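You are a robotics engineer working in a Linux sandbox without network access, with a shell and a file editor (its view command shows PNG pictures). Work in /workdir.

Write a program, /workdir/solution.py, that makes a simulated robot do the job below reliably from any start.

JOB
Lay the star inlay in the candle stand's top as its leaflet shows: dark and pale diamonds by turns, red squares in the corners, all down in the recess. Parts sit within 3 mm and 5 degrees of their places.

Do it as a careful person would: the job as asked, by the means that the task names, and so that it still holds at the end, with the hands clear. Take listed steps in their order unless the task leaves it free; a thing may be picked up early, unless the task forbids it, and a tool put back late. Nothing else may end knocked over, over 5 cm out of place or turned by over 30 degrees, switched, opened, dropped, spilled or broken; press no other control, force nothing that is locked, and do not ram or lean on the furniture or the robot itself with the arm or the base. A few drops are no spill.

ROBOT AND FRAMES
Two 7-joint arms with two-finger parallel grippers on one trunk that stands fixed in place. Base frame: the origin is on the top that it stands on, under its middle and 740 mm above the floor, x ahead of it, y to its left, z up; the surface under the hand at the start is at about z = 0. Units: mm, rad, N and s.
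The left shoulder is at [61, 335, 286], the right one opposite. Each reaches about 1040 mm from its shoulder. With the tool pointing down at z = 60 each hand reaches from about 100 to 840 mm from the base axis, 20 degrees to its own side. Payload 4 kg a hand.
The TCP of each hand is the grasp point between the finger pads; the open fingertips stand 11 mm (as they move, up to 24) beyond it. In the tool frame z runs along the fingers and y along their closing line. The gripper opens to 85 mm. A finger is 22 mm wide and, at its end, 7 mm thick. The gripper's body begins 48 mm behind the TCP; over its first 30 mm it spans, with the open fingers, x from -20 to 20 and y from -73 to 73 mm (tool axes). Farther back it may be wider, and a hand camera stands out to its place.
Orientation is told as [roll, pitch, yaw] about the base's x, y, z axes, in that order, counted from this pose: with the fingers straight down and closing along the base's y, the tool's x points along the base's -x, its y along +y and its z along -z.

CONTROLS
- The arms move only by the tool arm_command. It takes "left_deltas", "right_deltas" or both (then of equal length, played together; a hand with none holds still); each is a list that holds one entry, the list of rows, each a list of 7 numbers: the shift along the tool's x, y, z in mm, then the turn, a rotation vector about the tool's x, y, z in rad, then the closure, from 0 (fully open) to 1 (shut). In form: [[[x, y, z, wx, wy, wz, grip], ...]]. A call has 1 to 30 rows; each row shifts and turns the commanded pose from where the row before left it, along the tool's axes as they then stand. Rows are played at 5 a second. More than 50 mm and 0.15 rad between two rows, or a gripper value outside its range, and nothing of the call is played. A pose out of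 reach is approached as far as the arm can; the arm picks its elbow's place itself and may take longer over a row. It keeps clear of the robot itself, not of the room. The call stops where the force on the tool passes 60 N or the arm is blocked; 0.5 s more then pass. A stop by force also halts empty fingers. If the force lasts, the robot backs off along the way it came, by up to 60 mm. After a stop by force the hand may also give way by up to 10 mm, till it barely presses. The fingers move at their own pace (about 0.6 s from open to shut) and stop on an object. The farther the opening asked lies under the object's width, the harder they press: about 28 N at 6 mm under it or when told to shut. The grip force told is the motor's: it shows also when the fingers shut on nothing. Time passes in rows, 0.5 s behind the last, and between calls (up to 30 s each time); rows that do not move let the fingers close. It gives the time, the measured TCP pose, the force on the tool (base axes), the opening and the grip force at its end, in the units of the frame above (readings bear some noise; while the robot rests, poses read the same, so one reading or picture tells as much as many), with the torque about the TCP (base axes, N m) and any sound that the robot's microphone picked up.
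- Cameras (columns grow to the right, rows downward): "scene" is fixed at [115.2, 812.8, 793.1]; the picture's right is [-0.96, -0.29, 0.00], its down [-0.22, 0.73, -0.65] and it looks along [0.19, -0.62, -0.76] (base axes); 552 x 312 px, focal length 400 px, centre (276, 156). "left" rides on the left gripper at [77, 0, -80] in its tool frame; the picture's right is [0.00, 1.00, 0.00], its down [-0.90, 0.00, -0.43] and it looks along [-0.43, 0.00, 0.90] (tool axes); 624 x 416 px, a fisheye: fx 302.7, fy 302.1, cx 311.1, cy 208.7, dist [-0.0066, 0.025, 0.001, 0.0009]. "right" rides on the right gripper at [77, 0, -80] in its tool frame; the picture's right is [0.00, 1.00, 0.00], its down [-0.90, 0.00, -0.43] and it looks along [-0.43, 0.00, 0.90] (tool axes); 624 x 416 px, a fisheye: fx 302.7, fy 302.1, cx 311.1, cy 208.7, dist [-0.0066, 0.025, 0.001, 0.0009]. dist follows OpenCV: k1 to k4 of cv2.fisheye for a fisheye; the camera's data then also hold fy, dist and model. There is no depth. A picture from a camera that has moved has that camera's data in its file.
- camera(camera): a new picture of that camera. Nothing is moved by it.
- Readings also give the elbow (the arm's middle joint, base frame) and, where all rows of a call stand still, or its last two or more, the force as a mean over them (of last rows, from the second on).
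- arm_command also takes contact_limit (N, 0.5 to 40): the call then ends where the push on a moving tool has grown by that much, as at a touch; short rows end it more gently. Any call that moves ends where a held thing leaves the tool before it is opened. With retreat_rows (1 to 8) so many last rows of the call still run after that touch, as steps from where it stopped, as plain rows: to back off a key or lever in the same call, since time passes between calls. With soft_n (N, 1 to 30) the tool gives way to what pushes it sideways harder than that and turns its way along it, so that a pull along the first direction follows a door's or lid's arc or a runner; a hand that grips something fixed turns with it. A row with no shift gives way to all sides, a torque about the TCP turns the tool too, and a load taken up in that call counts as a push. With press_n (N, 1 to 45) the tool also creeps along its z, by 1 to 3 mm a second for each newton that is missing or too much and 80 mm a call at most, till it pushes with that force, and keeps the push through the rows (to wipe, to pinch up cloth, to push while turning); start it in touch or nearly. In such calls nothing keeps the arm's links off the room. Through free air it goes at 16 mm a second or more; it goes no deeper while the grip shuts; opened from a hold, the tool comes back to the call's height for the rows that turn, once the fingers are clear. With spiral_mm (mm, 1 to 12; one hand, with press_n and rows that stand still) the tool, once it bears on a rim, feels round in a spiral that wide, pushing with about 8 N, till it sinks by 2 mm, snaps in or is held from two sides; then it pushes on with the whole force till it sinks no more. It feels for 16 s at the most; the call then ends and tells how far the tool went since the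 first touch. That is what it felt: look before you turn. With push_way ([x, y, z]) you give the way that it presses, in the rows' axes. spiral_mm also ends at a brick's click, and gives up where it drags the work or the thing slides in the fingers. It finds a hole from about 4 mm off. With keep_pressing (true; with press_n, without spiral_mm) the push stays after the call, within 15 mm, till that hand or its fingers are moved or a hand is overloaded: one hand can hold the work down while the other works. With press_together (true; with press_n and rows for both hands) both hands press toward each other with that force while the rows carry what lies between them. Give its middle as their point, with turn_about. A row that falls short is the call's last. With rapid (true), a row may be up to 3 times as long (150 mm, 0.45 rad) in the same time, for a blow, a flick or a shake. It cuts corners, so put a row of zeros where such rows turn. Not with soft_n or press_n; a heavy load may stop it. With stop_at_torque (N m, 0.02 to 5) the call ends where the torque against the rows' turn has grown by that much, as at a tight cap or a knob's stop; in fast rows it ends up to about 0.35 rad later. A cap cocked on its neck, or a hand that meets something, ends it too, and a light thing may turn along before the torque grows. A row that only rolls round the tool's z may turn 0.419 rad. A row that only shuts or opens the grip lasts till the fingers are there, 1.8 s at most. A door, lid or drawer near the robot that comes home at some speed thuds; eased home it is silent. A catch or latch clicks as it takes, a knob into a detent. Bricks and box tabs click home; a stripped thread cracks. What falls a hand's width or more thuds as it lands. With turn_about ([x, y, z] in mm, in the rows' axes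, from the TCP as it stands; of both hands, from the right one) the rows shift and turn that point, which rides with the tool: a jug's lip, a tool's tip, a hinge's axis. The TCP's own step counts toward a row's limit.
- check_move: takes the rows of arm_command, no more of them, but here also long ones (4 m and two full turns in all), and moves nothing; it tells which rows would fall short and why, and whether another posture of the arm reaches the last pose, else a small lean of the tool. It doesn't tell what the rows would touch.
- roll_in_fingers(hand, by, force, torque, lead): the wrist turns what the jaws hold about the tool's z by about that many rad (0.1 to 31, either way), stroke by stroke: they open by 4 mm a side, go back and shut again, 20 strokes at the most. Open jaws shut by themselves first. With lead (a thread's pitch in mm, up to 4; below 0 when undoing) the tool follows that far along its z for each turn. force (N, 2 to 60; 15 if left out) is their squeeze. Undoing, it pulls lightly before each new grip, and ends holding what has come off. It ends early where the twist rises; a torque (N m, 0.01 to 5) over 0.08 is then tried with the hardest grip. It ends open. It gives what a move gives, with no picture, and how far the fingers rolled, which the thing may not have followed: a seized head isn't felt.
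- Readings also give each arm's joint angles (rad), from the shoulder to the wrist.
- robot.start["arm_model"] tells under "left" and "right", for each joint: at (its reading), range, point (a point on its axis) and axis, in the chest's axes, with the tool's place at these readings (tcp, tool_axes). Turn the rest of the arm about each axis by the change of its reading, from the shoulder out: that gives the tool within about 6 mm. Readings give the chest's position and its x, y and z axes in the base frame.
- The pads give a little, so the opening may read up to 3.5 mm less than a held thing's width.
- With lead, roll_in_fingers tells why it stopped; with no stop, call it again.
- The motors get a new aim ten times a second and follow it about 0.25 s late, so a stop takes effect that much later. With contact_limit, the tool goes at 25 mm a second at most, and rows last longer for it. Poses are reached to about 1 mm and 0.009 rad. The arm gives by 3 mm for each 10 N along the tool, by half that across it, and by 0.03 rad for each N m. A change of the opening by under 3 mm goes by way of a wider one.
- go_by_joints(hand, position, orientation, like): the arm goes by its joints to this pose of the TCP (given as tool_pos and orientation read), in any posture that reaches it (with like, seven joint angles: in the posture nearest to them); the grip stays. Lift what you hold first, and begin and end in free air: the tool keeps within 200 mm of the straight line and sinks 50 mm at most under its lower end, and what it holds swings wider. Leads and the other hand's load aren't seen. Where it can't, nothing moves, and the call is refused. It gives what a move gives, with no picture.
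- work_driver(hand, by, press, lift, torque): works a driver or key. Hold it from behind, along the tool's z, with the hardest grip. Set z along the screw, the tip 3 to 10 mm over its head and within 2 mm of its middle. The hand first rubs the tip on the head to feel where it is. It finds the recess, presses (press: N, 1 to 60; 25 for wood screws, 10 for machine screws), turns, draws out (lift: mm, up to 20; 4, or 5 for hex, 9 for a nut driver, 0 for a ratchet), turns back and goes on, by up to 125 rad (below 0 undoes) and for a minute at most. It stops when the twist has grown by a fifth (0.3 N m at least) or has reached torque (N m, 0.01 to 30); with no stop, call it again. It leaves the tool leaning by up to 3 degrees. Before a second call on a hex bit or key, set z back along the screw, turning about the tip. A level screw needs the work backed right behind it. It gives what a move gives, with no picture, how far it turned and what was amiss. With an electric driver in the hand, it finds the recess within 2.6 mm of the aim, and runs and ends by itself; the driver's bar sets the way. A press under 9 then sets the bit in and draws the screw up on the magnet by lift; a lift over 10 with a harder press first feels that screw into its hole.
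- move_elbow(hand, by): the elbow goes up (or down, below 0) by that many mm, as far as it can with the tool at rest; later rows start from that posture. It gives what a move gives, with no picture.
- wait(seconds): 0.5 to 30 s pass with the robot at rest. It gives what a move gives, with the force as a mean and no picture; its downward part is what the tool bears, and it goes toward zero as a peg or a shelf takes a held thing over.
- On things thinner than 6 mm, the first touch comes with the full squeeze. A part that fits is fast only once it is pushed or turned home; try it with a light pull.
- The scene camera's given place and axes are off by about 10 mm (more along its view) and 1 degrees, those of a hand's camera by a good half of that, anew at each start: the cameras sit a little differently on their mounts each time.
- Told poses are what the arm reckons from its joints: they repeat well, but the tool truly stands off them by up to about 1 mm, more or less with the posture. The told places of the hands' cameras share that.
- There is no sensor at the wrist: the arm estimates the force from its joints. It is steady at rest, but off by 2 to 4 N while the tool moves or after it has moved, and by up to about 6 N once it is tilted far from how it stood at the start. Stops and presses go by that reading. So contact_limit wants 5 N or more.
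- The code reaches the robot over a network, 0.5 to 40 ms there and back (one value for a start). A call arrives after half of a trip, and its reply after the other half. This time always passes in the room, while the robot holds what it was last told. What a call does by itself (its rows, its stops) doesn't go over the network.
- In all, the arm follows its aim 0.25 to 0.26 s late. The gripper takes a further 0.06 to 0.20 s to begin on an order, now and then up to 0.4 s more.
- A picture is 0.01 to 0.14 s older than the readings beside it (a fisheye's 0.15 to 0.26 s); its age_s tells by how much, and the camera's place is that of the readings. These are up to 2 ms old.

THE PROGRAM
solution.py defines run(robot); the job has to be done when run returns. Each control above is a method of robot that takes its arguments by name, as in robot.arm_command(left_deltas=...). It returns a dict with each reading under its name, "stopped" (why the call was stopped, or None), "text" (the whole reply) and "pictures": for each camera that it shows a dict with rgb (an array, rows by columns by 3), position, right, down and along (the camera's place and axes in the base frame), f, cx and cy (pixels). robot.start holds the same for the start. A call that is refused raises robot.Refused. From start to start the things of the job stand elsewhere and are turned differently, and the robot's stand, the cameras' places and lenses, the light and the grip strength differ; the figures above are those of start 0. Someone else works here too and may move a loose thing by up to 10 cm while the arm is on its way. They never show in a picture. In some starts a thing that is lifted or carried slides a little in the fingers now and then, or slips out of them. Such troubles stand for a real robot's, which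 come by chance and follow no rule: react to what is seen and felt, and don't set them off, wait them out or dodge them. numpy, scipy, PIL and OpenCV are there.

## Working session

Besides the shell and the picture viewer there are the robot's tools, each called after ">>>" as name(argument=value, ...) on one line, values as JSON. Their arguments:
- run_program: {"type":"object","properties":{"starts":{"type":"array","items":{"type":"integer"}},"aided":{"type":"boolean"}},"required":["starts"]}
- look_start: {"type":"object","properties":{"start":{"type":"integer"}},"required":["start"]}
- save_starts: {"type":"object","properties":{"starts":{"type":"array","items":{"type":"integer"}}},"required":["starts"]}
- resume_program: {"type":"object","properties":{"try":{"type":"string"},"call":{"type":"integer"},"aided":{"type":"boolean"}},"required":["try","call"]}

Start 0 reads:
t: 0.0
left_tool_pos: [497.4, 495.1, 259.9]
left_orientation: [0.002, -0.003, -0.002]
left_force: [0.0, 0.0, 0.0]
left_ft_torque: [0.0, 0.0, 0.0]
left_width: 85.1
left_finger_force: 0.1
left_joint angles: [0.122, 0.475, 0.752, 1.506, -0.332, 1.288, -2.473]
left_elbow: [255.9, 313.1, 658.1]
right_tool_pos: [374.1, 42.6, 287.4]
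right_orientation: [0.0, 0.0, -0.002]
right_force: [0.0, 0.0, 0.0]
right_ft_torque: [0.0, 0.0, 0.0]
right_width: 85.1
right_finger_force: 0.1
right_joint angles: [0.871, 0.443, 0.003, 1.349, -0.002, 1.349, 2.274]
right_elbow: [180.1, -196.0, 666.0]
chest position: [0.1, -0.1, 285.9]
chest axes: [[1.0, -0.0004, 0.0], [0.0004, 1.0, 0.0], [0.0, 0.0, 1.0]]
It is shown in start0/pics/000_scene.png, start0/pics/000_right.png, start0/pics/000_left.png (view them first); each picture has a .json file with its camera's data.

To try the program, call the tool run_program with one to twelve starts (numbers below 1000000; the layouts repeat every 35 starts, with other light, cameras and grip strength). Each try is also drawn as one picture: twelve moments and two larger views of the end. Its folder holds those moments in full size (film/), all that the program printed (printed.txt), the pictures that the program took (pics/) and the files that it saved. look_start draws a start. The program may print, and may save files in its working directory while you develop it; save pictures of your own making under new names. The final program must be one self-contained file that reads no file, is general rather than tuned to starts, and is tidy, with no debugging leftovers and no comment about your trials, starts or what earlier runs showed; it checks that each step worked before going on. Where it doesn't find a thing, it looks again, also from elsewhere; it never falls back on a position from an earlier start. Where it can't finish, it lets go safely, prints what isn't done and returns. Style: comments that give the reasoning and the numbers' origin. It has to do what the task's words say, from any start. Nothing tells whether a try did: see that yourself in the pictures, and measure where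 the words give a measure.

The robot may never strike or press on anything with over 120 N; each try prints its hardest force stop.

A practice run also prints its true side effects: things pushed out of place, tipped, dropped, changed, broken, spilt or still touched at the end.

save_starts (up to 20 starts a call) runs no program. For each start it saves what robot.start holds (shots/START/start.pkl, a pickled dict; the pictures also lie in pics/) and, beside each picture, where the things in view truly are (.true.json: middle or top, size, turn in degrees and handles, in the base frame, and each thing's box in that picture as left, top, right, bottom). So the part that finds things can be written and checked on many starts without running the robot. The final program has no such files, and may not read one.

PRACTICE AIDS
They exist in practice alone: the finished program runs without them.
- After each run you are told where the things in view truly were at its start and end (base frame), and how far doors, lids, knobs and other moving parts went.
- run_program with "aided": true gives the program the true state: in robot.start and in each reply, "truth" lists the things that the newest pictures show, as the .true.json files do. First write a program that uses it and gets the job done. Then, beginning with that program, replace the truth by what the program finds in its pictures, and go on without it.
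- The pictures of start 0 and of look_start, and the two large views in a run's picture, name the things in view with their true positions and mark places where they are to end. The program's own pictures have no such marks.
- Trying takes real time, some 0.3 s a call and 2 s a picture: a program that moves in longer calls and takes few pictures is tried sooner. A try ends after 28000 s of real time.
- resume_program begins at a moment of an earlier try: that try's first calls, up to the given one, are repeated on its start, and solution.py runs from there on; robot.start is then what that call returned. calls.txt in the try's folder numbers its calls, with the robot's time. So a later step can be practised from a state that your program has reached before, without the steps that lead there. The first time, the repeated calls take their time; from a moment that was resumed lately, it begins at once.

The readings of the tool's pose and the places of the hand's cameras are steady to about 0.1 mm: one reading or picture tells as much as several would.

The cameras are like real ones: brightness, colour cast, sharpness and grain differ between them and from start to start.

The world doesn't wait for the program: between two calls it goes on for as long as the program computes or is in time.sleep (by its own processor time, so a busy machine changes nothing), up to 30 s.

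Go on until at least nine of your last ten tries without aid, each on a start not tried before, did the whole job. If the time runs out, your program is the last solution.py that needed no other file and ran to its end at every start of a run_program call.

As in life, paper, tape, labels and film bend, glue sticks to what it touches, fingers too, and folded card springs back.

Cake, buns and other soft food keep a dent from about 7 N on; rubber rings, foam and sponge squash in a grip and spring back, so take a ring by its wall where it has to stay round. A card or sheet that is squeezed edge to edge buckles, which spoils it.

```bash
cd /workdir; ls -laR . | head -50; for f in start0/pics/*.json; do echo $f; cat $f; echo; done; nproc; free -g; python3 -c "import cv2, scipy, numpy, sys; print(sys.version, cv2.__version__, scipy.__version__, numpy.__version__)"
```

```text
.:
total 16
drwxr-xr-x  4 agent agent 4096 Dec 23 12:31 .
drwxr-xr-x 22 root  root  4096 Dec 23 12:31 ..
drwxr-xr-x  2 agent agent 4096 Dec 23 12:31 pics
drwxr-xr-x  3 agent agent 4096 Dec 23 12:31 start0

./pics:
total 8
drwxr-xr-x 2 agent agent 4096 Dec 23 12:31 .
drwxr-xr-x 4 agent agent 4096 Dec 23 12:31 ..

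./start0:
total 12
drwxr-xr-x 3 agent agent 4096 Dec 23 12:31 .
drwxr-xr-x 4 agent agent 4096 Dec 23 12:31 ..
drwxr-xr-x 2 agent agent 4096 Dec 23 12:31 pics

./start0/pics:
total 1084
drwxr-xr-x 2 agent agent   4096 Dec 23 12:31 .
drwxr-xr-x 3 agent agent   4096 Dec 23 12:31 ..
-rw-r--r-- 1 agent agent    266 Jan  1  1970 000_left.json
-rw-r--r-- 1 agent agent 395553 Jan  1  1970 000_left.png
-rw-r--r-- 1 agent agent    265 Jan  1  1970 000_right.json
-rw-r--r-- 1 agent agent 386859 Jan  1  1970 000_right.png
-rw-r--r-- 1 agent agent    195 Jan  1  1970 000_scene.json
-rw-r--r-- 1 agent agent 302671 Jan  1  1970 000_scene.png
start0/pics/000_left.json
{"position": [420.2, 494.5, 339.3], "right": [0.0005, 1.0, 0.0023], "down": [0.9022, -0.0016, 0.4313], "along": [0.4313, 0.0019, -0.9022], "f": 302.7, "cx": 311.1, "cy": 208.7, "fy": 302.1, "dist": [-0.0066, 0.025, 0.001, 0.0009], "model": "fisheye", "age_s": 0.213}
start0/pics/000_right.json
{"position": [297.2, 42.6, 366.4], "right": [0.0006, 1.0, 0.0017], "down": [0.9033, -0.0012, 0.4291], "along": [0.4291, 0.0012, -0.9033], "f": 302.7, "cx": 311.1, "cy": 208.7, "fy": 302.1, "dist": [-0.0066, 0.025, 0.001, 0.0009], "model": "fisheye", "age_s": 0.237}
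start0/pics/000_scene.json
{"position": [115.2, 812.8, 793.1], "right": [-0.9556, -0.2945, 0.0], "down": [-0.224, 0.7269, -0.6492], "along": [0.1912, -0.6204, -0.7607], "f": 400.0, "cx": 276.0, "cy": 156.0, "age_s": 0.111}
2
               total        used        free      shared  buff/cache   available
Mem:               3           0           3           0           0           3
Swap:              0           0           0
3.13.15 (main, Aug  5 2026, 12:25:43) [GCC 15.3.0] 4.12.0 1.16.1 2.3.5
```

View /workdir/start0/pics/000_scene.png

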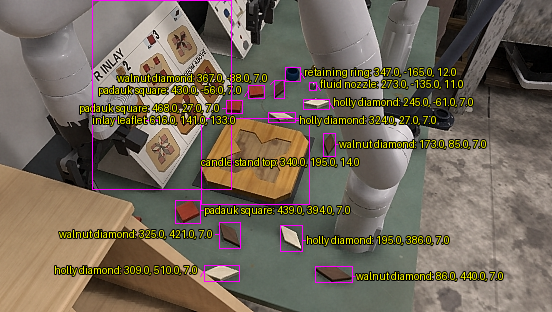

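View /workdir/start0/pics/000_right.png

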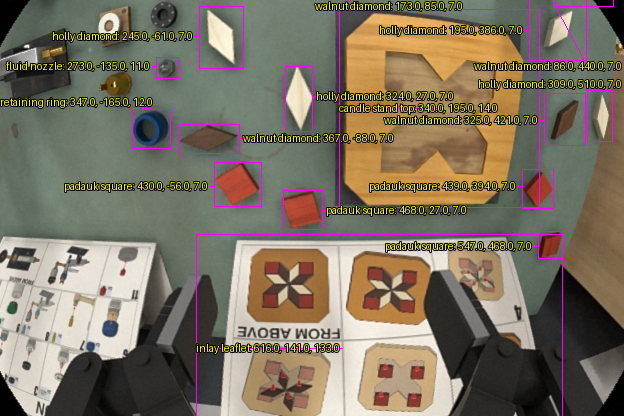

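View /workdir/start0/pics/000_left.png

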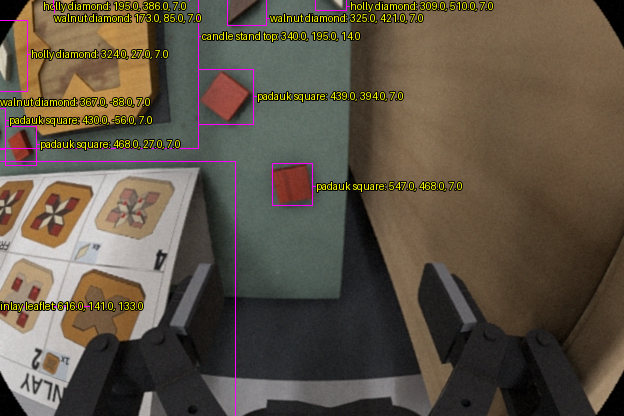

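>>> save_starts(starts=[0,1,2,3,4,5,6,7,8,9,10,11,12,13,14,15,16,17,18,19])

```text
shots/0: start.pkl, pics/000_scene.true.json, pics/000_right.true.json, pics/000_left.true.json
shots/1: start.pkl, pics/000_scene.true.json, pics/000_right.true.json, pics/000_left.true.json
shots/2: start.pkl, pics/000_scene.true.json, pics/000_right.true.json, pics/000_left.true.json
shots/3: start.pkl, pics/000_scene.true.json, pics/000_right.true.json, pics/000_left.true.json
shots/4: start.pkl, pics/000_scene.true.json, pics/000_right.true.json, pics/000_left.true.json
shots/5: start.pkl, pics/000_scene.true.json, pics/000_right.true.json, pics/000_left.true.json
shots/6: start.pkl, pics/000_scene.true.json, pics/000_right.true.json, pics/000_left.true.json
shots/7: start.pkl, pics/000_scene.true.json, pics/000_right.true.json, pics/000_left.true.json
shots/8: start.pkl, pics/000_scene.true.json, pics/000_right.true.json, pics/000_left.true.json
shots/9: start.pkl, pics/000_scene.true.json, pics/000_right.true.json, pics/000_left.true.json
shots/10: start.pkl, pics/000_scene.true.json, pics/000_right.true.json, pics/000_left.true.json
shots/11: start.pkl, pics/000_scene.true.json, pics/000_right.true.json, pics/000_left.true.json
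shots/12: start.pkl, pics/000_scene.true.json, pics/000_right.true.json, pics/000_left.true.json
shots/13: start.pkl, pics/000_scene.true.json, pics/000_right.true.json, pics/000_left.true.json
shots/14: start.pkl, pics/000_scene.true.json, pics/000_right.true.json, pics/000_left.true.json
shots/15: start.pkl, pics/000_scene.true.json, pics/000_right.true.json, pics/000_left.true.json
shots/16: start.pkl, pics/000_scene.true.json, pics/000_right.true.json, pics/000_left.true.json
shots/17: start.pkl, pics/000_scene.true.json, pics/000_right.true.json, pics/000_left.true.json
shots/18: start.pkl, pics/000_scene.true.json, pics/000_right.true.json, pics/000_left.true.json
shots/19: start.pkl, pics/000_scene.true.json, pics/000_right.true.json, pics/000_left.true.json
```

>>> save_starts(starts=[20,21,22,23,24,25,26,27,28,29,30,31,32,33,34,35,36,37,38,39])

```text
shots/20: start.pkl, pics/000_scene.true.json, pics/000_right.true.json, pics/000_left.true.json
shots/21: start.pkl, pics/000_scene.true.json, pics/000_right.true.json, pics/000_left.true.json
shots/22: start.pkl, pics/000_scene.true.json, pics/000_right.true.json, pics/000_left.true.json
shots/23: start.pkl, pics/000_scene.true.json, pics/000_right.true.json, pics/000_left.true.json
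shots/24: start.pkl, pics/000_scene.true.json, pics/000_right.true.json, pics/000_left.true.json
shots/25: start.pkl, pics/000_scene.true.json, pics/000_right.true.json, pics/000_left.true.json
shots/26: start.pkl, pics/000_scene.true.json, pics/000_right.true.json, pics/000_left.true.json
shots/27: start.pkl, pics/000_scene.true.json, pics/000_right.true.json, pics/000_left.true.json
shots/28: start.pkl, pics/000_scene.true.json, pics/000_right.true.json, pics/000_left.true.json
shots/29: start.pkl, pics/000_scene.true.json, pics/000_right.true.json, pics/000_left.true.json
shots/30: start.pkl, pics/000_scene.true.json, pics/000_right.true.json, pics/000_left.true.json
shots/31: start.pkl, pics/000_scene.true.json, pics/000_right.true.json, pics/000_left.true.json
shots/32: start.pkl, pics/000_scene.true.json, pics/000_right.true.json, pics/000_left.true.json
shots/33: start.pkl, pics/000_scene.true.json, pics/000_right.true.json, pics/000_left.true.json
shots/34: start.pkl, pics/000_scene.true.json, pics/000_right.true.json, pics/000_left.true.json
shots/35: start.pkl, pics/000_scene.true.json, pics/000_right.true.json, pics/000_left.true.json
shots/36: start.pkl, pics/000_scene.true.json, pics/000_right.true.json, pics/000_left.true.json
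shots/37: start.pkl, pics/000_scene.true.json, pics/000_right.true.json, pics/000_left.true.json
shots/38: start.pkl, pics/000_scene.true.json, pics/000_right.true.json, pics/000_left.true.json
shots/39: start.pkl, pics/000_scene.true.json, pics/000_right.true.json, pics/000_left.true.json
```

```bash
cd /workdir; ls -R shots/0; cat shots/0/pics/000_scene.true.json; echo; python3 -c "
import pickle
s=pickle.load(open('shots/0/start.pkl','rb'))
for k,v in s.items():
    if k=='pictures':
        for c,p in v.items(): print(c,{a:(b.shape if a=='rgb' else b) for a,b in p.items()})
    else: print(k,repr(v))
"
```

```text
shots/0:
pics
start.pkl

shots/0/pics:
000_left.json
000_left.png
000_left.true.json
000_right.json
000_right.png
000_right.true.json
000_scene.json
000_scene.png
000_scene.true.json
{"time_s": 0.0, "things": [{"name": "candle stand top", "centre": [340.0, 195.0, 14.0], "size": [230.0, 230.0, 21.0], "yaw": -90.0, "tilt": 0, "foot_top_z": [3.0, 24.0], "box": [201, 118, 309, 204]}, {"name": "walnut diamond", "centre": [86.0, 440.0, 7.0], "size": [76.0, 32.0, 13.0], "yaw": -177.0, "tilt": 0, "foot_top_z": [0.0, 13.0], "box": [315, 266, 352, 282]}, {"name": "holly diamond", "centre": [195.0, 386.0, 7.0], "size": [76.0, 32.0, 13.0], "yaw": 145.0, "tilt": 0, "foot_top_z": [0.0, 13.0], "box": [280, 225, 302, 251]}, {"name": "walnut diamond", "centre": [325.0, 421.0, 7.0], "size": [76.0, 32.0, 13.0], "yaw": 149.0, "tilt": 0, "foot_top_z": [0.0, 13.0], "box": [219, 222, 240, 248]}, {"name": "holly diamond", "centre": [309.0, 510.0, 7.0], "size": [76.0, 32.0, 13.0], "yaw": -159.0, "tilt": 0, "foot_top_z": [0.0, 13.0], "box": [204, 265, 239, 281]}, {"name": "walnut diamond", "centre": [173.0, 85.0, 7.0], "size": [76.0, 32.0, 13.0], "yaw": -83.0, "tilt": 0, "foot_top_z":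 [0.0, 13.0], "box": [323, 133, 335, 156]}, {"name": "holly diamond", "centre": [245.0, -61.0, 7.0], "size": [76.0, 32.0, 13.0], "yaw": 23.0, "tilt": 0, "foot_top_z": [0.0, 13.0], "box": [303, 99, 329, 109]}, {"name": "walnut diamond", "centre": [367.0, -88.0, 7.0], "size": [76.0, 32.0, 13.0], "yaw": -90.0, "tilt": 0, "foot_top_z": [0.0, 13.0], "box": [274, 80, 284, 98]}, {"name": "holly diamond", "centre": [324.0, 27.0, 7.0], "size": [76.0, 32.0, 13.0], "yaw": 2.0, "tilt": 0, "foot_top_z": [0.0, 13.0], "box": [268, 112, 295, 122]}, {"name": "padauk square", "centre": [547.0, 468.0, 7.0], "size": [41.0, 41.0, 13.0], "yaw": -170.0, "tilt": 0, "foot_top_z": [0.0, 13.0]}, {"name": "padauk square", "centre": [439.0, 394.0, 7.0], "size": [41.0, 41.0, 13.0], "yaw": 50.0, "tilt": 0, "foot_top_z": [0.0, 13.0], "box": [175, 200, 200, 223]}, {"name": "padauk square", "centre": [468.0, 27.0, 7.0], "size": [41.0, 41.0, 13.0], "yaw": -76.0, "tilt": 0, "foot_top_z": [0.0, 13.0], "box": [226, 100, 242, 113]}, {"name": "padauk square", "centre": [430.0, -56.0, 7.0], "size": [41.0, 41.0, 13.0], "yaw": -62.0, "tilt": 0, "foot_top_z": [0.0, 13.0], "box": [248, 85, 264, 98]}, {"name": "inlay leaflet", "centre": [616.0, 141.0, 133.0], "size": [420.0, 193.0, 265.0], "yaw": -91.0, "tilt": 0, "foot_top_z": [0.0, 265.0], "box": [92, 0, 231, 189]}, {"name": "retaining ring", "centre": [347.0, -165.0, 12.0], "size": [44.0, 44.0, 24.0], "yaw": -90.0, "tilt": 0, "foot_top_z": [0.0, 24.0], "box": [285, 67, 300, 81]}, {"name": "fluid nozzle", "centre": [273.0, -135.0, 11.0], "size": [19.0, 22.0, 22.0], "yaw": -90.0, "tilt": 0, "foot_top_z": [0.0, 23.0], "box": [309, 82, 316, 90]}]}
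stopped None
text 't: 0.0\nleft_tool_pos: [497.4, 495.1, 259.9]\nleft_orientation: [0.002, -0.003, -0.002]\nleft_force: [0.0, 0.0, 0.0]\nleft_ft_torque: [0.0, 0.0, 0.0]\nleft_width: 85.1\nleft_finger_force: 0.1\nleft_joint angles: [0.122, 0.475, 0.752, 1.506, -0.332, 1.288, -2.473]\nleft_elbow: [255.9, 313.1, 658.1]\nright_tool_pos: [374.1, 42.6, 287.4]\nright_orientation: [0.0, 0.0, -0.002]\nright_force: [0.0, 0.0, 0.0]\nright_ft_torque: [0.0, 0.0, 0.0]\nright_width: 85.1\nright_finger_force: 0.1\nright_joint angles: [0.871, 0.443, 0.003, 1.349, -0.002, 1.349, 2.274]\nright_elbow: [180.1, -196.0, 666.0]\nchest position: [0.1, -0.1, 285.9]\nchest axes: [[1.0, -0.0004, 0.0], [0.0004, 1.0, 0.0], [0.0, 0.0, 1.0]]'
t 0.0
left_tool_pos [497.4, 495.1, 259.9]
left_orientation [0.002, -0.003, -0.002]
left_force [0.0, 0.0, 0.0]
left_ft_torque [0.0, 0.0, 0.0]
left_width 85.1
left_finger_force 0.1
left_joint angles [0.122, 0.475, 0.752, 1.506, -0.332, 1.288, -2.473]
left_elbow [255.9, 313.1, 658.1]
right_tool_pos [374.1, 42.6, 287.4]
right_orientation [0.0, 0.0, -0.002]
right_force [0.0, 0.0, 0.0]
right_ft_torque [0.0, 0.0, 0.0]
right_width 85.1
right_finger_force 0.1
right_joint angles [0.871, 0.443, 0.003, 1.349, -0.002, 1.349, 2.274]
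right_elbow [180.1, -196.0, 666.0]
chest position [0.1, -0.1, 285.9]
chest axes [[1.0, -0.0004, 0.0], [0.0004, 1.0, 0.0], [0.0, 0.0, 1.0]]
scene {'position': array([115.2, 812.8, 793.1]), 'right': array([-0.9556, -0.2945,  0.    ]), 'down': array([-0.224 ,  0.7269, -0.6492]), 'along': array([ 0.1912, -0.6204, -0.7607]), 'f': 400.0, 'cx': 276.0, 'cy': 156.0, 'age_s': 0.111, 'rgb': (312, 552, 3)}
right {'position': array([297.2,  42.6, 366.4]), 'right': array([6.0e-04, 1.0e+00, 1.7e-03]), 'down': array([ 0.9033, -0.0012,  0.4291]), 'along': array([ 0.4291,  0.0012, -0.9033]), 'f': 302.7, 'cx': 311.1, 'cy': 208.7, 'fy': 302.1, 'dist': array([-0.0066,  0.025 ,  0.001 ,  0.0009]), 'model': 'fisheye', 'age_s': 0.237, 'rgb': (416, 624, 3)}
left {'position': array([420.2, 494.5, 339.3]), 'right': array([5.0e-04, 1.0e+00, 2.3e-03]), 'down': array([ 0.9022, -0.0016,  0.4313]), 'along': array([ 0.4313,  0.0019, -0.9022]), 'f': 302.7, 'cx': 311.1, 'cy': 208.7, 'fy': 302.1, 'dist': array([-0.0066,  0.025 ,  0.001 ,  0.0009]), 'model': 'fisheye', 'age_s': 0.213, 'rgb': (416, 624, 3)}
arm_model {'left': {'at': [0.12182, 0.47421, 0.75259, 1.50692, -0.33126, 1.28788, -2.47331], 'range': [[-3.05433, 3.05433], [-2.19911, 2.19911], [-3.05433, 3.05433], [0.03491, 2.53073], [-3.05433, 3.05433], [-2.04204, 2.04204], [-3.05433, 3.05433]], 'point': [[60.0, 330.0, -128.3], [60.7, 335.3, 0.0], [156.8, 330.0, 187.2], [255.4, 313.2, 372.4], [416.1, 432.1, 312.9], [496.2, 495.0, 283.7], [496.8, 495.1, 116.2]], 'axis': [[0.0, 0.0, -1.0], [0.1216, 0.9926, 0.0], [0.4532, -0.0555, 0.8897], [-0.5149, 0.7984, 0.3121], [0.7551, 0.5948, -0.2759], [-0.6189, 0.7855, -0.0005], [0.003, 0.0017, -1.0]], 'slides': [False, False, False, False, False, False, False], 'tcp': [497.2, 495.4, -25.8], 'tool_axes': [[-1.0,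 0.0009, -0.003], [0.0009, 1.0, 0.0017], [0.003, 0.0017, -1.0]]}, 'right': {'at': [0.87005, 0.44331, 0.00332, 1.34862, -0.00157, 1.34862, 2.27364], 'range': [[-3.05433, 3.05433], [-2.19911, 2.19911], [-3.05433, 3.05433], [0.03491, 2.53073], [-3.05433, 3.05433], [-2.04204, 2.04204], [-3.05433, 3.05433]], 'point': [[60.0, -330.0, -128.3], [64.1, -333.5, 0.0], [127.2, -268.6, 190.1], [180.5, -195.5, 380.1], [307.2, -36.4, 334.4], [374.0, 42.5, 311.2], [374.0, 42.8, 143.7]], 'axis': [[0.0, 0.0, 1.0], [-0.7644, 0.6448, 0.0], [-0.2766, -0.3279, -0.9033], [-0.7625, 0.647, -0.0014], [-0.6315, -0.7437, 0.2193], [-0.7623, 0.6473, 0.0001], [-0.0005, -0.0009, 1.0]], 'slides': [False, False, False, False, False, False, False], 'tcp': [374.0, 42.9, 1.7], 'tool_axes': [[-1.0, 0.0011, -0.0005], [0.0011, 1.0, 0.0009], [0.0005, 0.0009, -1.0]]}}
```

```bash
cd /workdir; mkdir -p dev view; cat > dev/summ.py <<'E'
import json,pickle,glob
for s in range(40):
    st=pickle.load(open(f'shots/{s}/start.pkl','rb'))
    th={}
    for c in ['scene','left','right']:
        for t in json.load(open(f'shots/{s}/pics/000_{c}.true.json'))['things']:
            th[(t['name'],tuple(t['centre']))]=t
    print('==',s,'L',st['left_tool_pos'],'R',st['right_tool_pos'],'chest',st['chest position'],'scene',st['pictures']['scene']['position'])
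    for t in th.values():
        if 'diamond' in t['name'] or 'square' in t['name']: continue
        print('    ',t['name'],t['centre'],t['size'],t['yaw'],t['foot_top_z'])
    print('     sizes',set((t['name'],tuple(t['size']),tuple(t['foot_top_z'])) for t in th.values() if 'diamond' in t['name'] or 'square' in t['name']), sum(1 for t in th.values() if 'diamond' in t['name'] or 'square' in t['name']))
E
python3 dev/summ.py
```

```text
== 0 L [497.4, 495.1, 259.9] R [374.1, 42.6, 287.4] chest [0.1, -0.1, 285.9] scene [115.2 812.8 793.1]
     candle stand top [340.0, 195.0, 14.0] [230.0, 230.0, 21.0] -90.0 [3.0, 24.0]
     inlay leaflet [616.0, 141.0, 133.0] [420.0, 193.0, 265.0] -91.0 [0.0, 265.0]
     retaining ring [347.0, -165.0, 12.0] [44.0, 44.0, 24.0] -90.0 [0.0, 24.0]
     fluid nozzle [273.0, -135.0, 11.0] [19.0, 22.0, 22.0] -90.0 [0.0, 23.0]
     sizes {('walnut diamond', (76.0, 32.0, 13.0), (0.0, 13.0)), ('holly diamond', (76.0, 32.0, 13.0), (0.0, 13.0)), ('padauk square', (41.0, 41.0, 13.0), (0.0, 13.0))} 12
== 1 L [384.2, 527.1, 353.6] R [370.2, 66.8, 337.4] chest [-0.0, 0.2, 285.8] scene [-193.9 -398.2  762. ]
     candle stand top [256.0, 205.0, 14.0] [230.0, 230.0, 21.0] 168.0 [3.0, 24.0]
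     inlay leaflet [621.0, 208.0, 133.0] [420.0, 193.0, 265.0] -91.0 [0.0, 265.0]
     fluid nozzle [273.0, -135.0, 11.0] [19.0, 22.0, 22.0] -90.0 [0.0, 23.0]
     retaining ring [347.0, -165.0, 12.0] [44.0, 44.0, 24.0] -90.0 [0.0, 24.0]
     sizes {('walnut diamond', (76.0, 32.0, 13.0), (0.0, 13.0)), ('holly diamond', (76.0, 32.0, 13.0), (0.0, 13.0)), ('padauk square', (41.0, 41.0, 13.0), (0.0, 13.0))} 12
== 2 L [445.0, 471.3, 336.7] R [373.9, 39.8, 270.3] chest [-0.1, 0.1, 285.7] scene [ -87.7 -303.4  837.9]
     candle stand top [340.0, 195.0, 14.0] [230.0, 230.0, 21.0] -90.0 [3.0, 24.0]
     inlay leaflet [616.0, 170.0, 133.0] [420.0, 193.0, 265.0] -91.0 [0.0, 265.0]
     retaining ring [347.0, -165.0, 12.0] [44.0, 44.0, 24.0] -90.0 [0.0, 24.0]
     fluid nozzle [273.0, -135.0, 11.0] [19.0, 22.0, 22.0] -90.0 [0.0, 23.0]
     sizes {('walnut diamond', (76.0, 32.0, 13.0), (0.0, 13.0)), ('holly diamond', (76.0, 32.0, 13.0), (0.0, 13.0)), ('padauk square', (41.0, 41.0, 13.0), (0.0, 13.0))} 12
== 3 L [387.5, 472.5, 334.4] R [374.6, 37.7, 298.7] chest [0.2, 0.1, 285.6] scene [-304.4  -54.7 1391.2]
     candle stand top [213.0, 144.0, 14.0] [230.0, 230.0, 21.0] -172.0 [3.0, 24.0]
     inlay leaflet [559.0, 120.0, 133.0] [420.0, 193.0, 265.0] -89.0 [0.0, 265.0]
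     retaining ring [297.0, -215.0, 12.0] [44.0, 44.0, 24.0] -90.0 [0.0, 24.0]
     fluid nozzle [223.0, -185.0, 11.0] [19.0, 22.0, 22.0] -90.0 [0.0, 23.0]
     sizes {('walnut diamond', (76.0, 32.0, 13.0), (0.0, 13.0)), ('holly diamond', (76.0, 32.0, 13.0), (0.0, 13.0)), ('padauk square', (41.0, 41.0, 13.0), (0.0, 13.0))} 12
== 4 L [208.2, 781.1, 255.6] R [370.8, 63.4, 332.4] chest [0.0, 0.2, 286.0] scene [  69.8 -126.1  918. ]
     candle stand top [370.0, 510.0, 14.0] [230.0, 230.0, 21.0] -171.0 [3.0, 24.0]
     retaining ring [347.0, 135.0, 12.0] [44.0, 44.0, 24.0] -90.0 [0.0, 24.0]
     air cap [283.0, 92.0, 18.0] [33.0, 33.0, 35.0] -90.0 [0.0, 35.0]
     fluid nozzle [273.0, 165.0, 11.0] [19.0, 22.0, 22.0] -90.0 [0.0, 23.0]
     sizes {('walnut diamond', (76.0, 32.0, 13.0), (0.0, 13.0)), ('holly diamond', (76.0, 32.0, 13.0), (0.0, 13.0)), ('padauk square', (41.0, 41.0, 13.0), (0.0, 13.0))} 12
== 5 L [168.5, 662.2, 322.5] R [375.9, 17.1, 274.2] chest [0.1, -0.0, 285.7] scene [ 65.1 -80.2 913.2]
     candle stand top [333.0, 493.0, 14.0] [230.0, 230.0, 21.0] -91.0 [3.0, 24.0]
     air cap [283.0, 92.0, 18.0] [33.0, 33.0, 35.0] -90.0 [0.0, 35.0]
     retaining ring [347.0, 135.0, 12.0] [44.0, 44.0, 24.0] -90.0 [0.0, 24.0]
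     head gasket [205.0, 92.0, 18.0] [33.0, 33.0, 4.0] -90.0 [16.0, 20.0]
     sizes {('walnut diamond', (76.0, 32.0, 13.0), (0.0, 13.0)), ('holly diamond', (76.0, 32.0, 13.0), (0.0, 13.0)), ('padauk square', (41.0, 41.0, 13.0), (0.0, 13.0))} 12
== 6 L [386.6, 493.5, 320.4] R [373.6, 44.9, 259.7] chest [0.3, 0.0, 285.8] scene [-174.   764.7  670.6]
     candle stand top [374.0, 186.0, 14.0] [230.0, 230.0, 21.0] -87.0 [3.0, 24.0]
     inlay leaflet [617.0, 179.0, 133.0] [420.0, 193.0, 265.0] -88.0 [0.0, 265.0]
     retaining ring [347.0, -165.0, 12.0] [44.0, 44.0, 24.0] -90.0 [0.0, 24.0]
     fluid nozzle [273.0, -135.0, 11.0] [19.0, 22.0, 22.0] -90.0 [0.0, 23.0]
     sizes {('walnut diamond', (76.0, 32.0, 13.0), (0.0, 13.0)), ('holly diamond', (76.0, 32.0, 13.0), (0.0, 13.0)), ('padauk square', (41.0, 41.0, 13.0), (0.0, 13.0))} 12
== 7 L [403.0, 560.2, 296.9] R [372.2, 55.6, 341.4] chest [-0.2, 0.0, 285.8] scene [ -51.2 1193.3  662.3]
     candle stand top [224.0, 501.0, 14.0] [230.0, 230.0, 21.0] 88.0 [3.0, 24.0]
     inlay leaflet [619.0, 495.0, 133.0] [420.0, 193.0, 265.0] -90.0 [0.0, 265.0]
     retaining ring [347.0, 135.0, 12.0] [44.0, 44.0, 24.0] -90.0 [0.0, 24.0]
     air cap [283.0, 92.0, 18.0] [33.0, 33.0, 35.0] -90.0 [0.0, 35.0]
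     sizes {('walnut diamond', (76.0, 32.0, 13.0), (0.0, 13.0)), ('holly diamond', (76.0, 32.0, 13.0), (0.0, 13.0)), ('padauk square', (41.0, 41.0, 13.0), (0.0, 13.0))} 12
== 8 L [362.5, 512.0, 333.2] R [370.7, 64.1, 224.2] chest [0.1, 0.1, 285.8] scene [ -36.9 1009.8  805.9]
     candle stand top [286.0, 514.0, 14.0] [230.0, 230.0, 21.0] 87.0 [3.0, 24.0]
     retaining ring [347.0, 135.0, 12.0] [44.0, 44.0, 24.0] -90.0 [0.0, 24.0]
     air cap [283.0, 92.0, 18.0] [33.0, 33.0, 35.0] -90.0 [0.0, 35.0]
     fluid nozzle [273.0, 165.0, 11.0] [19.0, 22.0, 22.0] -90.0 [0.0, 23.0]
     sizes {('walnut diamond', (76.0, 32.0, 13.0), (0.0, 13.0)), ('holly diamond', (76.0, 32.0, 13.0), (0.0, 13.0)), ('padauk square', (41.0, 41.0, 13.0), (0.0, 13.0))} 12
== 9 L [66.3, 679.8, 341.6] R [374.6, 35.5, 321.0] chest [0.2, -0.1, 285.9] scene [-529.1 1270.5  798.8]
     candle stand top [226.0, 564.0, 14.0] [230.0, 230.0, 21.0] -91.0 [3.0, 24.0]
     spray gun leaflet [569.0, -60.0, 133.0] [420.0, 193.0, 265.0] -90.0 [0.0, 265.0]
     retaining ring [297.0, 185.0, 12.0] [44.0, 44.0, 24.0] -90.0 [0.0, 24.0]
     air cap [233.0, 142.0, 18.0] [33.0, 33.0, 35.0] -90.0 [0.0, 35.0]
     sizes {('walnut diamond', (76.0, 32.0, 13.0), (0.0, 13.0)), ('holly diamond', (76.0, 32.0, 13.0), (0.0, 13.0)), ('padauk square', (41.0, 41.0, 13.0), (0.0, 13.0))} 12
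== 10 L [377.9, 539.7, 353.5] R [375.3, 26.0, 255.3] chest [0.1, -0.1, 285.8] scene [-214.6 -368.2  684.8]
     candle stand top [243.0, 209.0, 14.0] [230.0, 230.0, 21.0] -4.0 [3.0, 24.0]
     retaining ring [347.0, -165.0, 12.0] [44.0, 44.0, 24.0] -90.0 [0.0, 24.0]
     fluid nozzle [273.0, -135.0, 11.0] [19.0, 22.0, 22.0] -90.0 [0.0, 23.0]
     inlay leaflet [609.0, 169.0, 133.0] [420.0, 193.0, 265.0] -89.0 [0.0, 265.0]
     sizes {('walnut diamond', (76.0, 32.0, 13.0), (0.0, 13.0)), ('holly diamond', (76.0, 32.0, 13.0), (0.0, 13.0)), ('padauk square', (41.0, 41.0, 13.0), (0.0, 13.0))} 12
== 11 L [470.0, 376.8, 302.1] R [375.4, -22.5, 304.3] chest [0.0, -0.1, 285.8] scene [ 168.1 -537.9  716.2]
     candle stand top [319.0, 131.0, 14.0] [230.0, 230.0, 21.0] -177.0 [3.0, 24.0]
     inlay leaflet [599.0, 95.0, 133.0] [420.0, 193.0, 265.0] -84.0 [0.0, 265.0]
     retaining ring [347.0, -215.0, 12.0] [44.0, 44.0, 24.0] -90.0 [0.0, 24.0]
     fluid nozzle [273.0, -185.0, 11.0] [19.0, 22.0, 22.0] -90.0 [0.0, 23.0]
     sizes {('walnut diamond', (76.0, 32.0, 13.0), (0.0, 13.0)), ('holly diamond', (76.0, 32.0, 13.0), (0.0, 13.0)), ('padauk square', (41.0, 41.0, 13.0), (0.0, 13.0))} 12
== 12 L [171.5, 661.0, 322.3] R [373.9, 42.2, 245.7] chest [-0.2, 0.1, 285.8] scene [  -3.4 -167.1  846.7]
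     candle stand top [340.0, 495.0, 14.0] [230.0, 230.0, 21.0] -90.0 [3.0, 24.0]
     retaining ring [347.0, 135.0, 12.0] [44.0, 44.0, 24.0] -90.0 [0.0, 24.0]
     air cap [283.0, 92.0, 18.0] [33.0, 33.0, 35.0] -90.0 [0.0, 35.0]
     fluid nozzle [273.0, 165.0, 11.0] [19.0, 22.0, 22.0] -90.0 [0.0, 23.0]
     sizes {('walnut diamond', (76.0, 32.0, 13.0), (0.0, 13.0)), ('holly diamond', (76.0, 32.0, 13.0), (0.0, 13.0)), ('padauk square', (41.0, 41.0, 13.0), (0.0, 13.0))} 12
== 13 L [424.0, 548.7, 318.3] R [374.3, 40.6, 326.0] chest [0.1, 0.0, 285.8] scene [ 29.4 905.1 949.6]
     candle stand top [340.0, 495.0, 14.0] [230.0, 230.0, 21.0] -90.0 [3.0, 24.0]
     inlay leaflet [619.0, 495.0, 133.0] [420.0, 193.0, 265.0] -90.0 [0.0, 265.0]
     retaining ring [347.0, 135.0, 12.0] [44.0, 44.0, 24.0] -90.0 [0.0, 24.0]
     air cap [283.0, 92.0, 18.0] [33.0, 33.0, 35.0] -90.0 [0.0, 35.0]
     sizes {('walnut diamond', (76.0, 32.0, 13.0), (0.0, 13.0)), ('holly diamond', (76.0, 32.0, 13.0), (0.0, 13.0)), ('padauk square', (41.0, 41.0, 13.0), (0.0, 13.0))} 12
== 14 L [348.6, 416.9, 353.0] R [375.4, -23.3, 303.2] chest [-0.1, 0.0, 285.8] scene [ 23.3 753.4 802.5]
     candle stand top [290.0, 145.0, 14.0] [230.0, 230.0, 21.0] -90.0 [3.0, 24.0]
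     inlay leaflet [569.0, 145.0, 133.0] [420.0, 193.0, 265.0] -90.0 [0.0, 265.0]
     retaining ring [297.0, -215.0, 12.0] [44.0, 44.0, 24.0] -90.0 [0.0, 24.0]
     fluid nozzle [223.0, -185.0, 11.0] [19.0, 22.0, 22.0] -90.0 [0.0, 23.0]
     sizes {('walnut diamond', (76.0, 32.0, 13.0), (0.0, 13.0)), ('holly diamond', (76.0, 32.0, 13.0), (0.0, 13.0)), ('padauk square', (41.0, 41.0, 13.0), (0.0, 13.0))} 12
== 15 L [70.4, 805.3, 311.1] R [375.7, 16.6, 276.2] chest [0.2, -0.1, 285.8] scene [ -12.4 -185.2  892.5]
     candle stand top [340.0, 495.0, 14.0] [230.0, 230.0, 21.0] -90.0 [3.0, 24.0]
     air cap [283.0, 92.0, 18.0] [33.0, 33.0, 35.0] -90.0 [0.0, 35.0]
     retaining ring [347.0, 135.0, 12.0] [44.0, 44.0, 24.0] -90.0 [0.0, 24.0]
     head gasket [205.0, 92.0, 18.0] [33.0, 33.0, 4.0] -90.0 [16.0, 20.0]
     sizes {('walnut diamond', (76.0, 32.0, 13.0), (0.0, 13.0)), ('holly diamond', (76.0, 32.0, 13.0), (0.0, 13.0)), ('padauk square', (41.0, 41.0, 13.0), (0.0, 13.0))} 12
== 16 L [483.6, 398.5, 338.6] R [376.1, -20.8, 309.0] chest [0.1, 0.0, 285.6] scene [-454.2  717.2 1001.1]
     candle stand top [263.0, 144.0, 14.0] [230.0, 230.0, 21.0] 177.0 [3.0, 24.0]
     inlay leaflet [554.0, 115.0, 133.0] [420.0, 193.0, 265.0] -86.0 [0.0, 265.0]
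     retaining ring [297.0, -215.0, 12.0] [44.0, 44.0, 24.0] -90.0 [0.0, 24.0]
     fluid nozzle [223.0, -185.0, 11.0] [19.0, 22.0, 22.0] -90.0 [0.0, 23.0]
     sizes {('walnut diamond', (76.0, 32.0, 13.0), (0.0, 13.0)), ('holly diamond', (76.0, 32.0, 13.0), (0.0, 13.0)), ('padauk square', (41.0, 41.0, 13.0), (0.0, 13.0))} 12
== 17 L [169.7, 662.1, 350.8] R [376.2, 5.5, 285.8] chest [-0.1, 0.0, 285.8] scene [-335.1 1294.9  979.7]
     candle stand top [290.0, 545.0, 14.0] [230.0, 230.0, 21.0] -90.0 [3.0, 24.0]
     spray gun leaflet [569.0, -60.0, 133.0] [420.0, 193.0, 265.0] -90.0 [0.0, 265.0]
     air cap [233.0, 142.0, 18.0] [33.0, 33.0, 35.0] -90.0 [0.0, 35.0]
     retaining ring [297.0, 185.0, 12.0] [44.0, 44.0, 24.0] -90.0 [0.0, 24.0]
     sizes {('walnut diamond', (76.0, 32.0, 13.0), (0.0, 13.0)), ('holly diamond', (76.0, 32.0, 13.0), (0.0, 13.0)), ('padauk square', (41.0, 41.0, 13.0), (0.0, 13.0))} 12
== 18 L [416.4, 468.7, 287.0] R [373.2, 49.5, 281.0] chest [-0.0, 0.0, 285.6] scene [ 16.9 706.7 935.8]
     candle stand top [340.0, 195.0, 14.0] [230.0, 230.0, 21.0] -90.0 [3.0, 24.0]
     retaining ring [347.0, -165.0, 12.0] [44.0, 44.0, 24.0] -90.0 [0.0, 24.0]
     fluid nozzle [273.0, -135.0, 11.0] [19.0, 22.0, 22.0] -90.0 [0.0, 23.0]
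     inlay leaflet [626.0, 206.0, 133.0] [420.0, 193.0, 265.0] -90.0 [0.0, 265.0]
     sizes {('walnut diamond', (76.0, 32.0, 13.0), (0.0, 13.0)), ('holly diamond', (76.0, 32.0, 13.0), (0.0, 13.0)), ('padauk square', (41.0, 41.0, 13.0), (0.0, 13.0))} 12
== 19 L [410.9, 473.5, 349.5] R [375.9, 17.4, 298.1] chest [-0.0, 0.2, 285.9] scene [ 85.4 782.  804.6]
     candle stand top [340.0, 195.0, 14.0] [230.0, 230.0, 21.0] -90.0 [3.0, 24.0]
     retaining ring [347.0, -165.0, 12.0] [44.0, 44.0, 24.0] -90.0 [0.0, 24.0]
     fluid nozzle [273.0, -135.0, 11.0] [19.0, 22.0, 22.0] -90.0 [0.0, 23.0]
     inlay leaflet [619.0, 202.0, 133.0] [420.0, 193.0, 265.0] -92.0 [0.0, 265.0]
     sizes {('walnut diamond', (76.0, 32.0, 13.0), (0.0, 13.0)), ('holly diamond', (76.0, 32.0, 13.0), (0.0, 13.0)), ('padauk square', (41.0, 41.0, 13.0), (0.0, 13.0))} 12
== 20 L [455.9, 430.8, 349.9] R [376.3, -9.2, 247.0] chest [0.1, -0.0, 285.8] scene [-125.3 -281.4  877.1]
     candle stand top [290.0, 145.0, 14.0] [230.0, 230.0, 21.0] -90.0 [3.0, 24.0]
     inlay leaflet [556.0, 145.0, 133.0] [420.0, 193.0, 265.0] -90.0 [0.0, 265.0]
     retaining ring [297.0, -215.0, 12.0] [44.0, 44.0, 24.0] -90.0 [0.0, 24.0]
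     fluid nozzle [223.0, -185.0, 11.0] [19.0, 22.0, 22.0] -90.0 [0.0, 23.0]
     sizes {('walnut diamond', (76.0, 32.0, 13.0), (0.0, 13.0)), ('holly diamond', (76.0, 32.0, 13.0), (0.0, 13.0)), ('padauk square', (41.0, 41.0, 13.0), (0.0, 13.0))} 12
== 21 L [170.7, 662.5, 311.2] R [451.6, 85.4, 273.5] chest [-0.1, 0.0, 285.7] scene [ -46.4 -256.6  639.3]
     candle stand top [239.0, 496.0, 14.0] [230.0, 230.0, 21.0] 85.0 [3.0, 24.0]
     retaining ring [347.0, 135.0, 12.0] [44.0, 44.0, 24.0] -90.0 [0.0, 24.0]
     air cap [283.0, 92.0, 18.0] [33.0, 33.0, 35.0] -90.0 [0.0, 35.0]
     spray gun leaflet [619.0, -110.0, 133.0] [420.0, 193.0, 265.0] -90.0 [0.0, 265.0]
     sizes {('walnut diamond', (76.0, 32.0, 13.0), (0.0, 13.0)), ('holly diamond', (76.0, 32.0, 13.0), (0.0, 13.0)), ('padauk square', (41.0, 41.0, 13.0), (0.0, 13.0))} 12
== 22 L [385.6, 494.5, 325.3] R [375.3, 27.9, 337.0] chest [0.1, -0.0, 285.9] scene [-246.  892. 1082.]
     candle stand top [343.0, 201.0, 14.0] [230.0, 230.0, 21.0] -90.0 [3.0, 24.0]
     retaining ring [347.0, -165.0, 12.0] [44.0, 44.0, 24.0] -90.0 [0.0, 24.0]
     fluid nozzle [273.0, -135.0, 11.0] [19.0, 22.0, 22.0] -90.0 [0.0, 23.0]
     inlay leaflet [619.0, 195.0, 133.0] [420.0, 193.0, 265.0] -90.0 [0.0, 265.0]
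     sizes {('walnut diamond', (76.0, 32.0, 13.0), (0.0, 13.0)), ('holly diamond', (76.0, 32.0, 13.0), (0.0, 13.0)), ('padauk square', (41.0, 41.0, 13.0), (0.0, 13.0))} 12
== 23 L [417.0, 444.3, 279.4] R [375.3, -24.0, 338.6] chest [0.0, -0.0, 285.8] scene [  31.5   69.3 1066.4]
     candle stand top [340.0, 195.0, 14.0] [230.0, 230.0, 21.0] -90.0 [3.0, 24.0]
     retaining ring [347.0, -165.0, 12.0] [44.0, 44.0, 24.0] -90.0 [0.0, 24.0]
     inlay leaflet [610.0, 209.0, 133.0] [420.0, 193.0, 265.0] -94.0 [0.0, 265.0]
     fluid nozzle [273.0, -135.0, 11.0] [19.0, 22.0, 22.0] -90.0 [0.0, 23.0]
     sizes {('walnut diamond', (76.0, 32.0, 13.0), (0.0, 13.0)), ('holly diamond', (76.0, 32.0, 13.0), (0.0, 13.0)), ('padauk square', (41.0, 41.0, 13.0), (0.0, 13.0))} 12
== 24 L [447.5, 439.6, 336.8] R [374.7, 41.8, 329.0] chest [0.1, -0.0, 285.7] scene [118.3 788.9 796.8]
     candle stand top [340.0, 195.0, 14.0] [230.0, 230.0, 21.0] -90.0 [3.0, 24.0]
     inlay leaflet [619.0, 195.0, 133.0] [420.0, 193.0, 265.0] -90.0 [0.0, 265.0]
     retaining ring [347.0, -165.0, 12.0] [44.0, 44.0, 24.0] -90.0 [0.0, 24.0]
     fluid nozzle [273.0, -135.0, 11.0] [19.0, 22.0, 22.0] -90.0 [0.0, 23.0]
     sizes {('walnut diamond', (76.0, 32.0, 13.0), (0.0, 13.0)), ('holly diamond', (76.0, 32.0, 13.0), (0.0, 13.0)), ('padauk square', (41.0, 41.0, 13.0), (0.0, 13.0))} 12
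== 25 L [65.3, 802.6, 307.3] R [371.4, 59.1, 250.9] chest [0.1, 0.1, 285.8] scene [-313.6 1288.3 1552.9]
     candle stand top [290.0, 545.0, 14.0] [230.0, 230.0, 21.0] -90.0 [3.0, 24.0]
     retaining ring [297.0, 185.0, 12.0] [44.0, 44.0, 24.0] -90.0 [0.0, 24.0]
     spray gun leaflet [569.0, -60.0, 133.0] [420.0, 193.0, 265.0] -90.0 [0.0, 265.0]
     air cap [233.0, 142.0, 18.0] [33.0, 33.0, 35.0] -90.0 [0.0, 35.0]
     sizes {('walnut diamond', (76.0, 32.0, 13.0), (0.0, 13.0)), ('holly diamond', (76.0, 32.0, 13.0), (0.0, 13.0)), ('padauk square', (41.0, 41.0, 13.0), (0.0, 13.0))} 12
== 26 L [368.5, 512.7, 353.0] R [376.0, 7.5, 275.8] chest [0.2, -0.1, 285.8] scene [-110.9 -211.6  849.9]
     candle stand top [340.0, 195.0, 14.0] [230.0, 230.0, 21.0] -90.0 [3.0, 24.0]
     retaining ring [347.0, -165.0, 12.0] [44.0, 44.0, 24.0] -90.0 [0.0, 24.0]
     fluid nozzle [273.0, -135.0, 11.0] [19.0, 22.0, 22.0] -90.0 [0.0, 23.0]
     air baffle [205.0, -135.0, 5.0] [33.0, 33.0, 9.0] -90.0 [0.0, 9.0]
     sizes {('walnut diamond', (76.0, 32.0, 13.0), (0.0, 13.0)), ('holly diamond', (76.0, 32.0, 13.0), (0.0, 13.0)), ('padauk square', (41.0, 41.0, 13.0), (0.0, 13.0))} 12
== 27 L [386.1, 383.4, 321.3] R [376.0, 9.2, 257.7] chest [0.1, -0.1, 286.0] scene [ 71.6 770.7 735.8]
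     candle stand top [295.0, 136.0, 14.0] [230.0, 230.0, 21.0] -89.0 [3.0, 24.0]
     inlay leaflet [570.0, 146.0, 133.0] [420.0, 193.0, 265.0] -90.0 [0.0, 265.0]
     retaining ring [297.0, -215.0, 12.0] [44.0, 44.0, 24.0] -90.0 [0.0, 24.0]
     fluid nozzle [223.0, -185.0, 11.0] [19.0, 22.0, 22.0] -90.0 [0.0, 23.0]
     sizes {('walnut diamond', (76.0, 32.0, 13.0), (0.0, 13.0)), ('holly diamond', (76.0, 32.0, 13.0), (0.0, 13.0)), ('padauk square', (41.0, 41.0, 13.0), (0.0, 13.0))} 12
== 28 L [405.0, 424.5, 342.5] R [375.0, 34.8, 338.2] chest [-0.1, -0.1, 285.7] scene [-155.5 -442.2  611.4]
     candle stand top [340.0, 195.0, 14.0] [230.0, 230.0, 21.0] -90.0 [3.0, 24.0]
     retaining ring [347.0, -165.0, 12.0] [44.0, 44.0, 24.0] -90.0 [0.0, 24.0]
     fluid nozzle [273.0, -135.0, 11.0] [19.0, 22.0, 22.0] -90.0 [0.0, 23.0]
     inlay leaflet [619.0, 207.0, 133.0] [420.0, 193.0, 265.0] -89.0 [0.0, 265.0]
     sizes {('walnut diamond', (76.0, 32.0, 13.0), (0.0, 13.0)), ('holly diamond', (76.0, 32.0, 13.0), (0.0, 13.0)), ('padauk square', (41.0, 41.0, 13.0), (0.0, 13.0))} 12
== 29 L [421.2, 428.9, 308.7] R [374.8, -25.9, 325.3] chest [0.0, -0.1, 285.9] scene [-106.  -312.2  823.1]
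     candle stand top [350.0, 192.0, 14.0] [230.0, 230.0, 21.0] -90.0 [3.0, 24.0]
     retaining ring [347.0, -165.0, 12.0] [44.0, 44.0, 24.0] -90.0 [0.0, 24.0]
     fluid nozzle [273.0, -135.0, 11.0] [19.0, 22.0, 22.0] -90.0 [0.0, 23.0]
     air cap [283.0, -208.0, 18.0] [33.0, 33.0, 35.0] -90.0 [0.0, 35.0]
     sizes {('walnut diamond', (76.0, 32.0, 13.0), (0.0, 13.0)), ('holly diamond', (76.0, 32.0, 13.0), (0.0, 13.0)), ('padauk square', (41.0, 41.0, 13.0), (0.0, 13.0))} 12
== 30 L [433.4, 615.1, 269.3] R [375.6, 16.9, 278.4] chest [-0.1, 0.2, 285.8] scene [-147.4 -171.9  868.8]
     candle stand top [284.0, 443.0, 14.0] [230.0, 230.0, 21.0] -88.0 [3.0, 24.0]
     inlay leaflet [551.0, 449.0, 133.0] [420.0, 193.0, 265.0] -88.0 [0.0, 265.0]
     retaining ring [297.0, 85.0, 12.0] [44.0, 44.0, 24.0] -90.0 [0.0, 24.0]
     air cap [233.0, 42.0, 18.0] [33.0, 33.0, 35.0] -90.0 [0.0, 35.0]
     sizes {('walnut diamond', (76.0, 32.0, 13.0), (0.0, 13.0)), ('holly diamond', (76.0, 32.0, 13.0), (0.0, 13.0)), ('padauk square', (41.0, 41.0, 13.0), (0.0, 13.0))} 12
== 31 L [203.4, 777.2, 274.1] R [373.8, 43.5, 334.0] chest [0.1, 0.1, 285.8] scene [-162.6 -245.7 1195.8]
     candle stand top [293.0, 538.0, 14.0] [230.0, 230.0, 21.0] -88.0 [3.0, 24.0]
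     spray gun leaflet [569.0, -60.0, 133.0] [420.0, 193.0, 265.0] -90.0 [0.0, 265.0]
     retaining ring [297.0, 185.0, 12.0] [44.0, 44.0, 24.0] -90.0 [0.0, 24.0]
     air cap [233.0, 142.0, 18.0] [33.0, 33.0, 35.0] -90.0 [0.0, 35.0]
     sizes {('walnut diamond', (76.0, 32.0, 13.0), (0.0, 13.0)), ('holly diamond', (76.0, 32.0, 13.0), (0.0, 13.0)), ('padauk square', (41.0, 41.0, 13.0), (0.0, 13.0))} 12
== 32 L [62.4, 676.6, 330.3] R [375.9, 4.7, 301.6] chest [0.0, -0.0, 285.7] scene [-570.9 1122.2 1492.5]
     candle stand top [290.0, 545.0, 14.0] [230.0, 230.0, 21.0] -90.0 [3.0, 24.0]
     spray gun leaflet [569.0, -60.0, 133.0] [420.0, 193.0, 265.0] -90.0 [0.0, 265.0]
     air cap [233.0, 142.0, 18.0] [33.0, 33.0, 35.0] -90.0 [0.0, 35.0]
     retaining ring [297.0, 185.0, 12.0] [44.0, 44.0, 24.0] -90.0 [0.0, 24.0]
     sizes {('walnut diamond', (76.0, 32.0, 13.0), (0.0, 13.0)), ('holly diamond', (76.0, 32.0, 13.0), (0.0, 13.0)), ('padauk square', (41.0, 41.0, 13.0), (0.0, 13.0))} 12
== 33 L [206.4, 780.8, 244.0] R [374.6, 30.6, 304.5] chest [0.0, 0.1, 285.8] scene [-261.4 1049.1  702.7]
     candle stand top [290.0, 445.0, 14.0] [230.0, 230.0, 21.0] -90.0 [3.0, 24.0]
     retaining ring [297.0, 85.0, 12.0] [44.0, 44.0, 24.0] -90.0 [0.0, 24.0]
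     air cap [233.0, 42.0, 18.0] [33.0, 33.0, 35.0] -90.0 [0.0, 35.0]Traceback (most recent call last):
  File "/workdir/dev/summ.py", line 11, in <module>
    print('    ',t['name'],t['centre'],t['size'],t['yaw'],t['foot_top_z'])
                                       ~^^^^^^^^
KeyError: 'size'
```

```bash
cd /workdir; cat > dev/mont.py <<'E'
import sys,cv2,numpy as np
def mont(files,out,cols=3,scale=1.0):
    ims=[cv2.imread(f) for f in files]
    h=max(i.shape[0] for i in ims);w=max(i.shape[1] for i in ims)
    rows=(len(ims)+cols-1)//cols
    M=np.zeros((rows*h,cols*w,3),np.uint8)
    for k,i in enumerate(ims):
        M[k//cols*h:k//cols*h+i.shape[0],k%cols*w:k%cols*w+i.shape[1]]=i
    if scale!=1: M=cv2.resize(M,None,fx=scale,fy=scale,interpolation=cv2.INTER_AREA if scale<1 else cv2.INTER_CUBIC)
    cv2.imwrite(out,M)
if __name__=='__main__':
    mont(sys.argv[4:],sys.argv[1],int(sys.argv[2]),float(sys.argv[3]))
E
python3 dev/mont.py view/a.png 3 1 $(for s in 0 1 2 3 4 5 6 7 8 9 10 11; do echo shots/$s/pics/000_scene.png; done)
```

```text
(no output)
```

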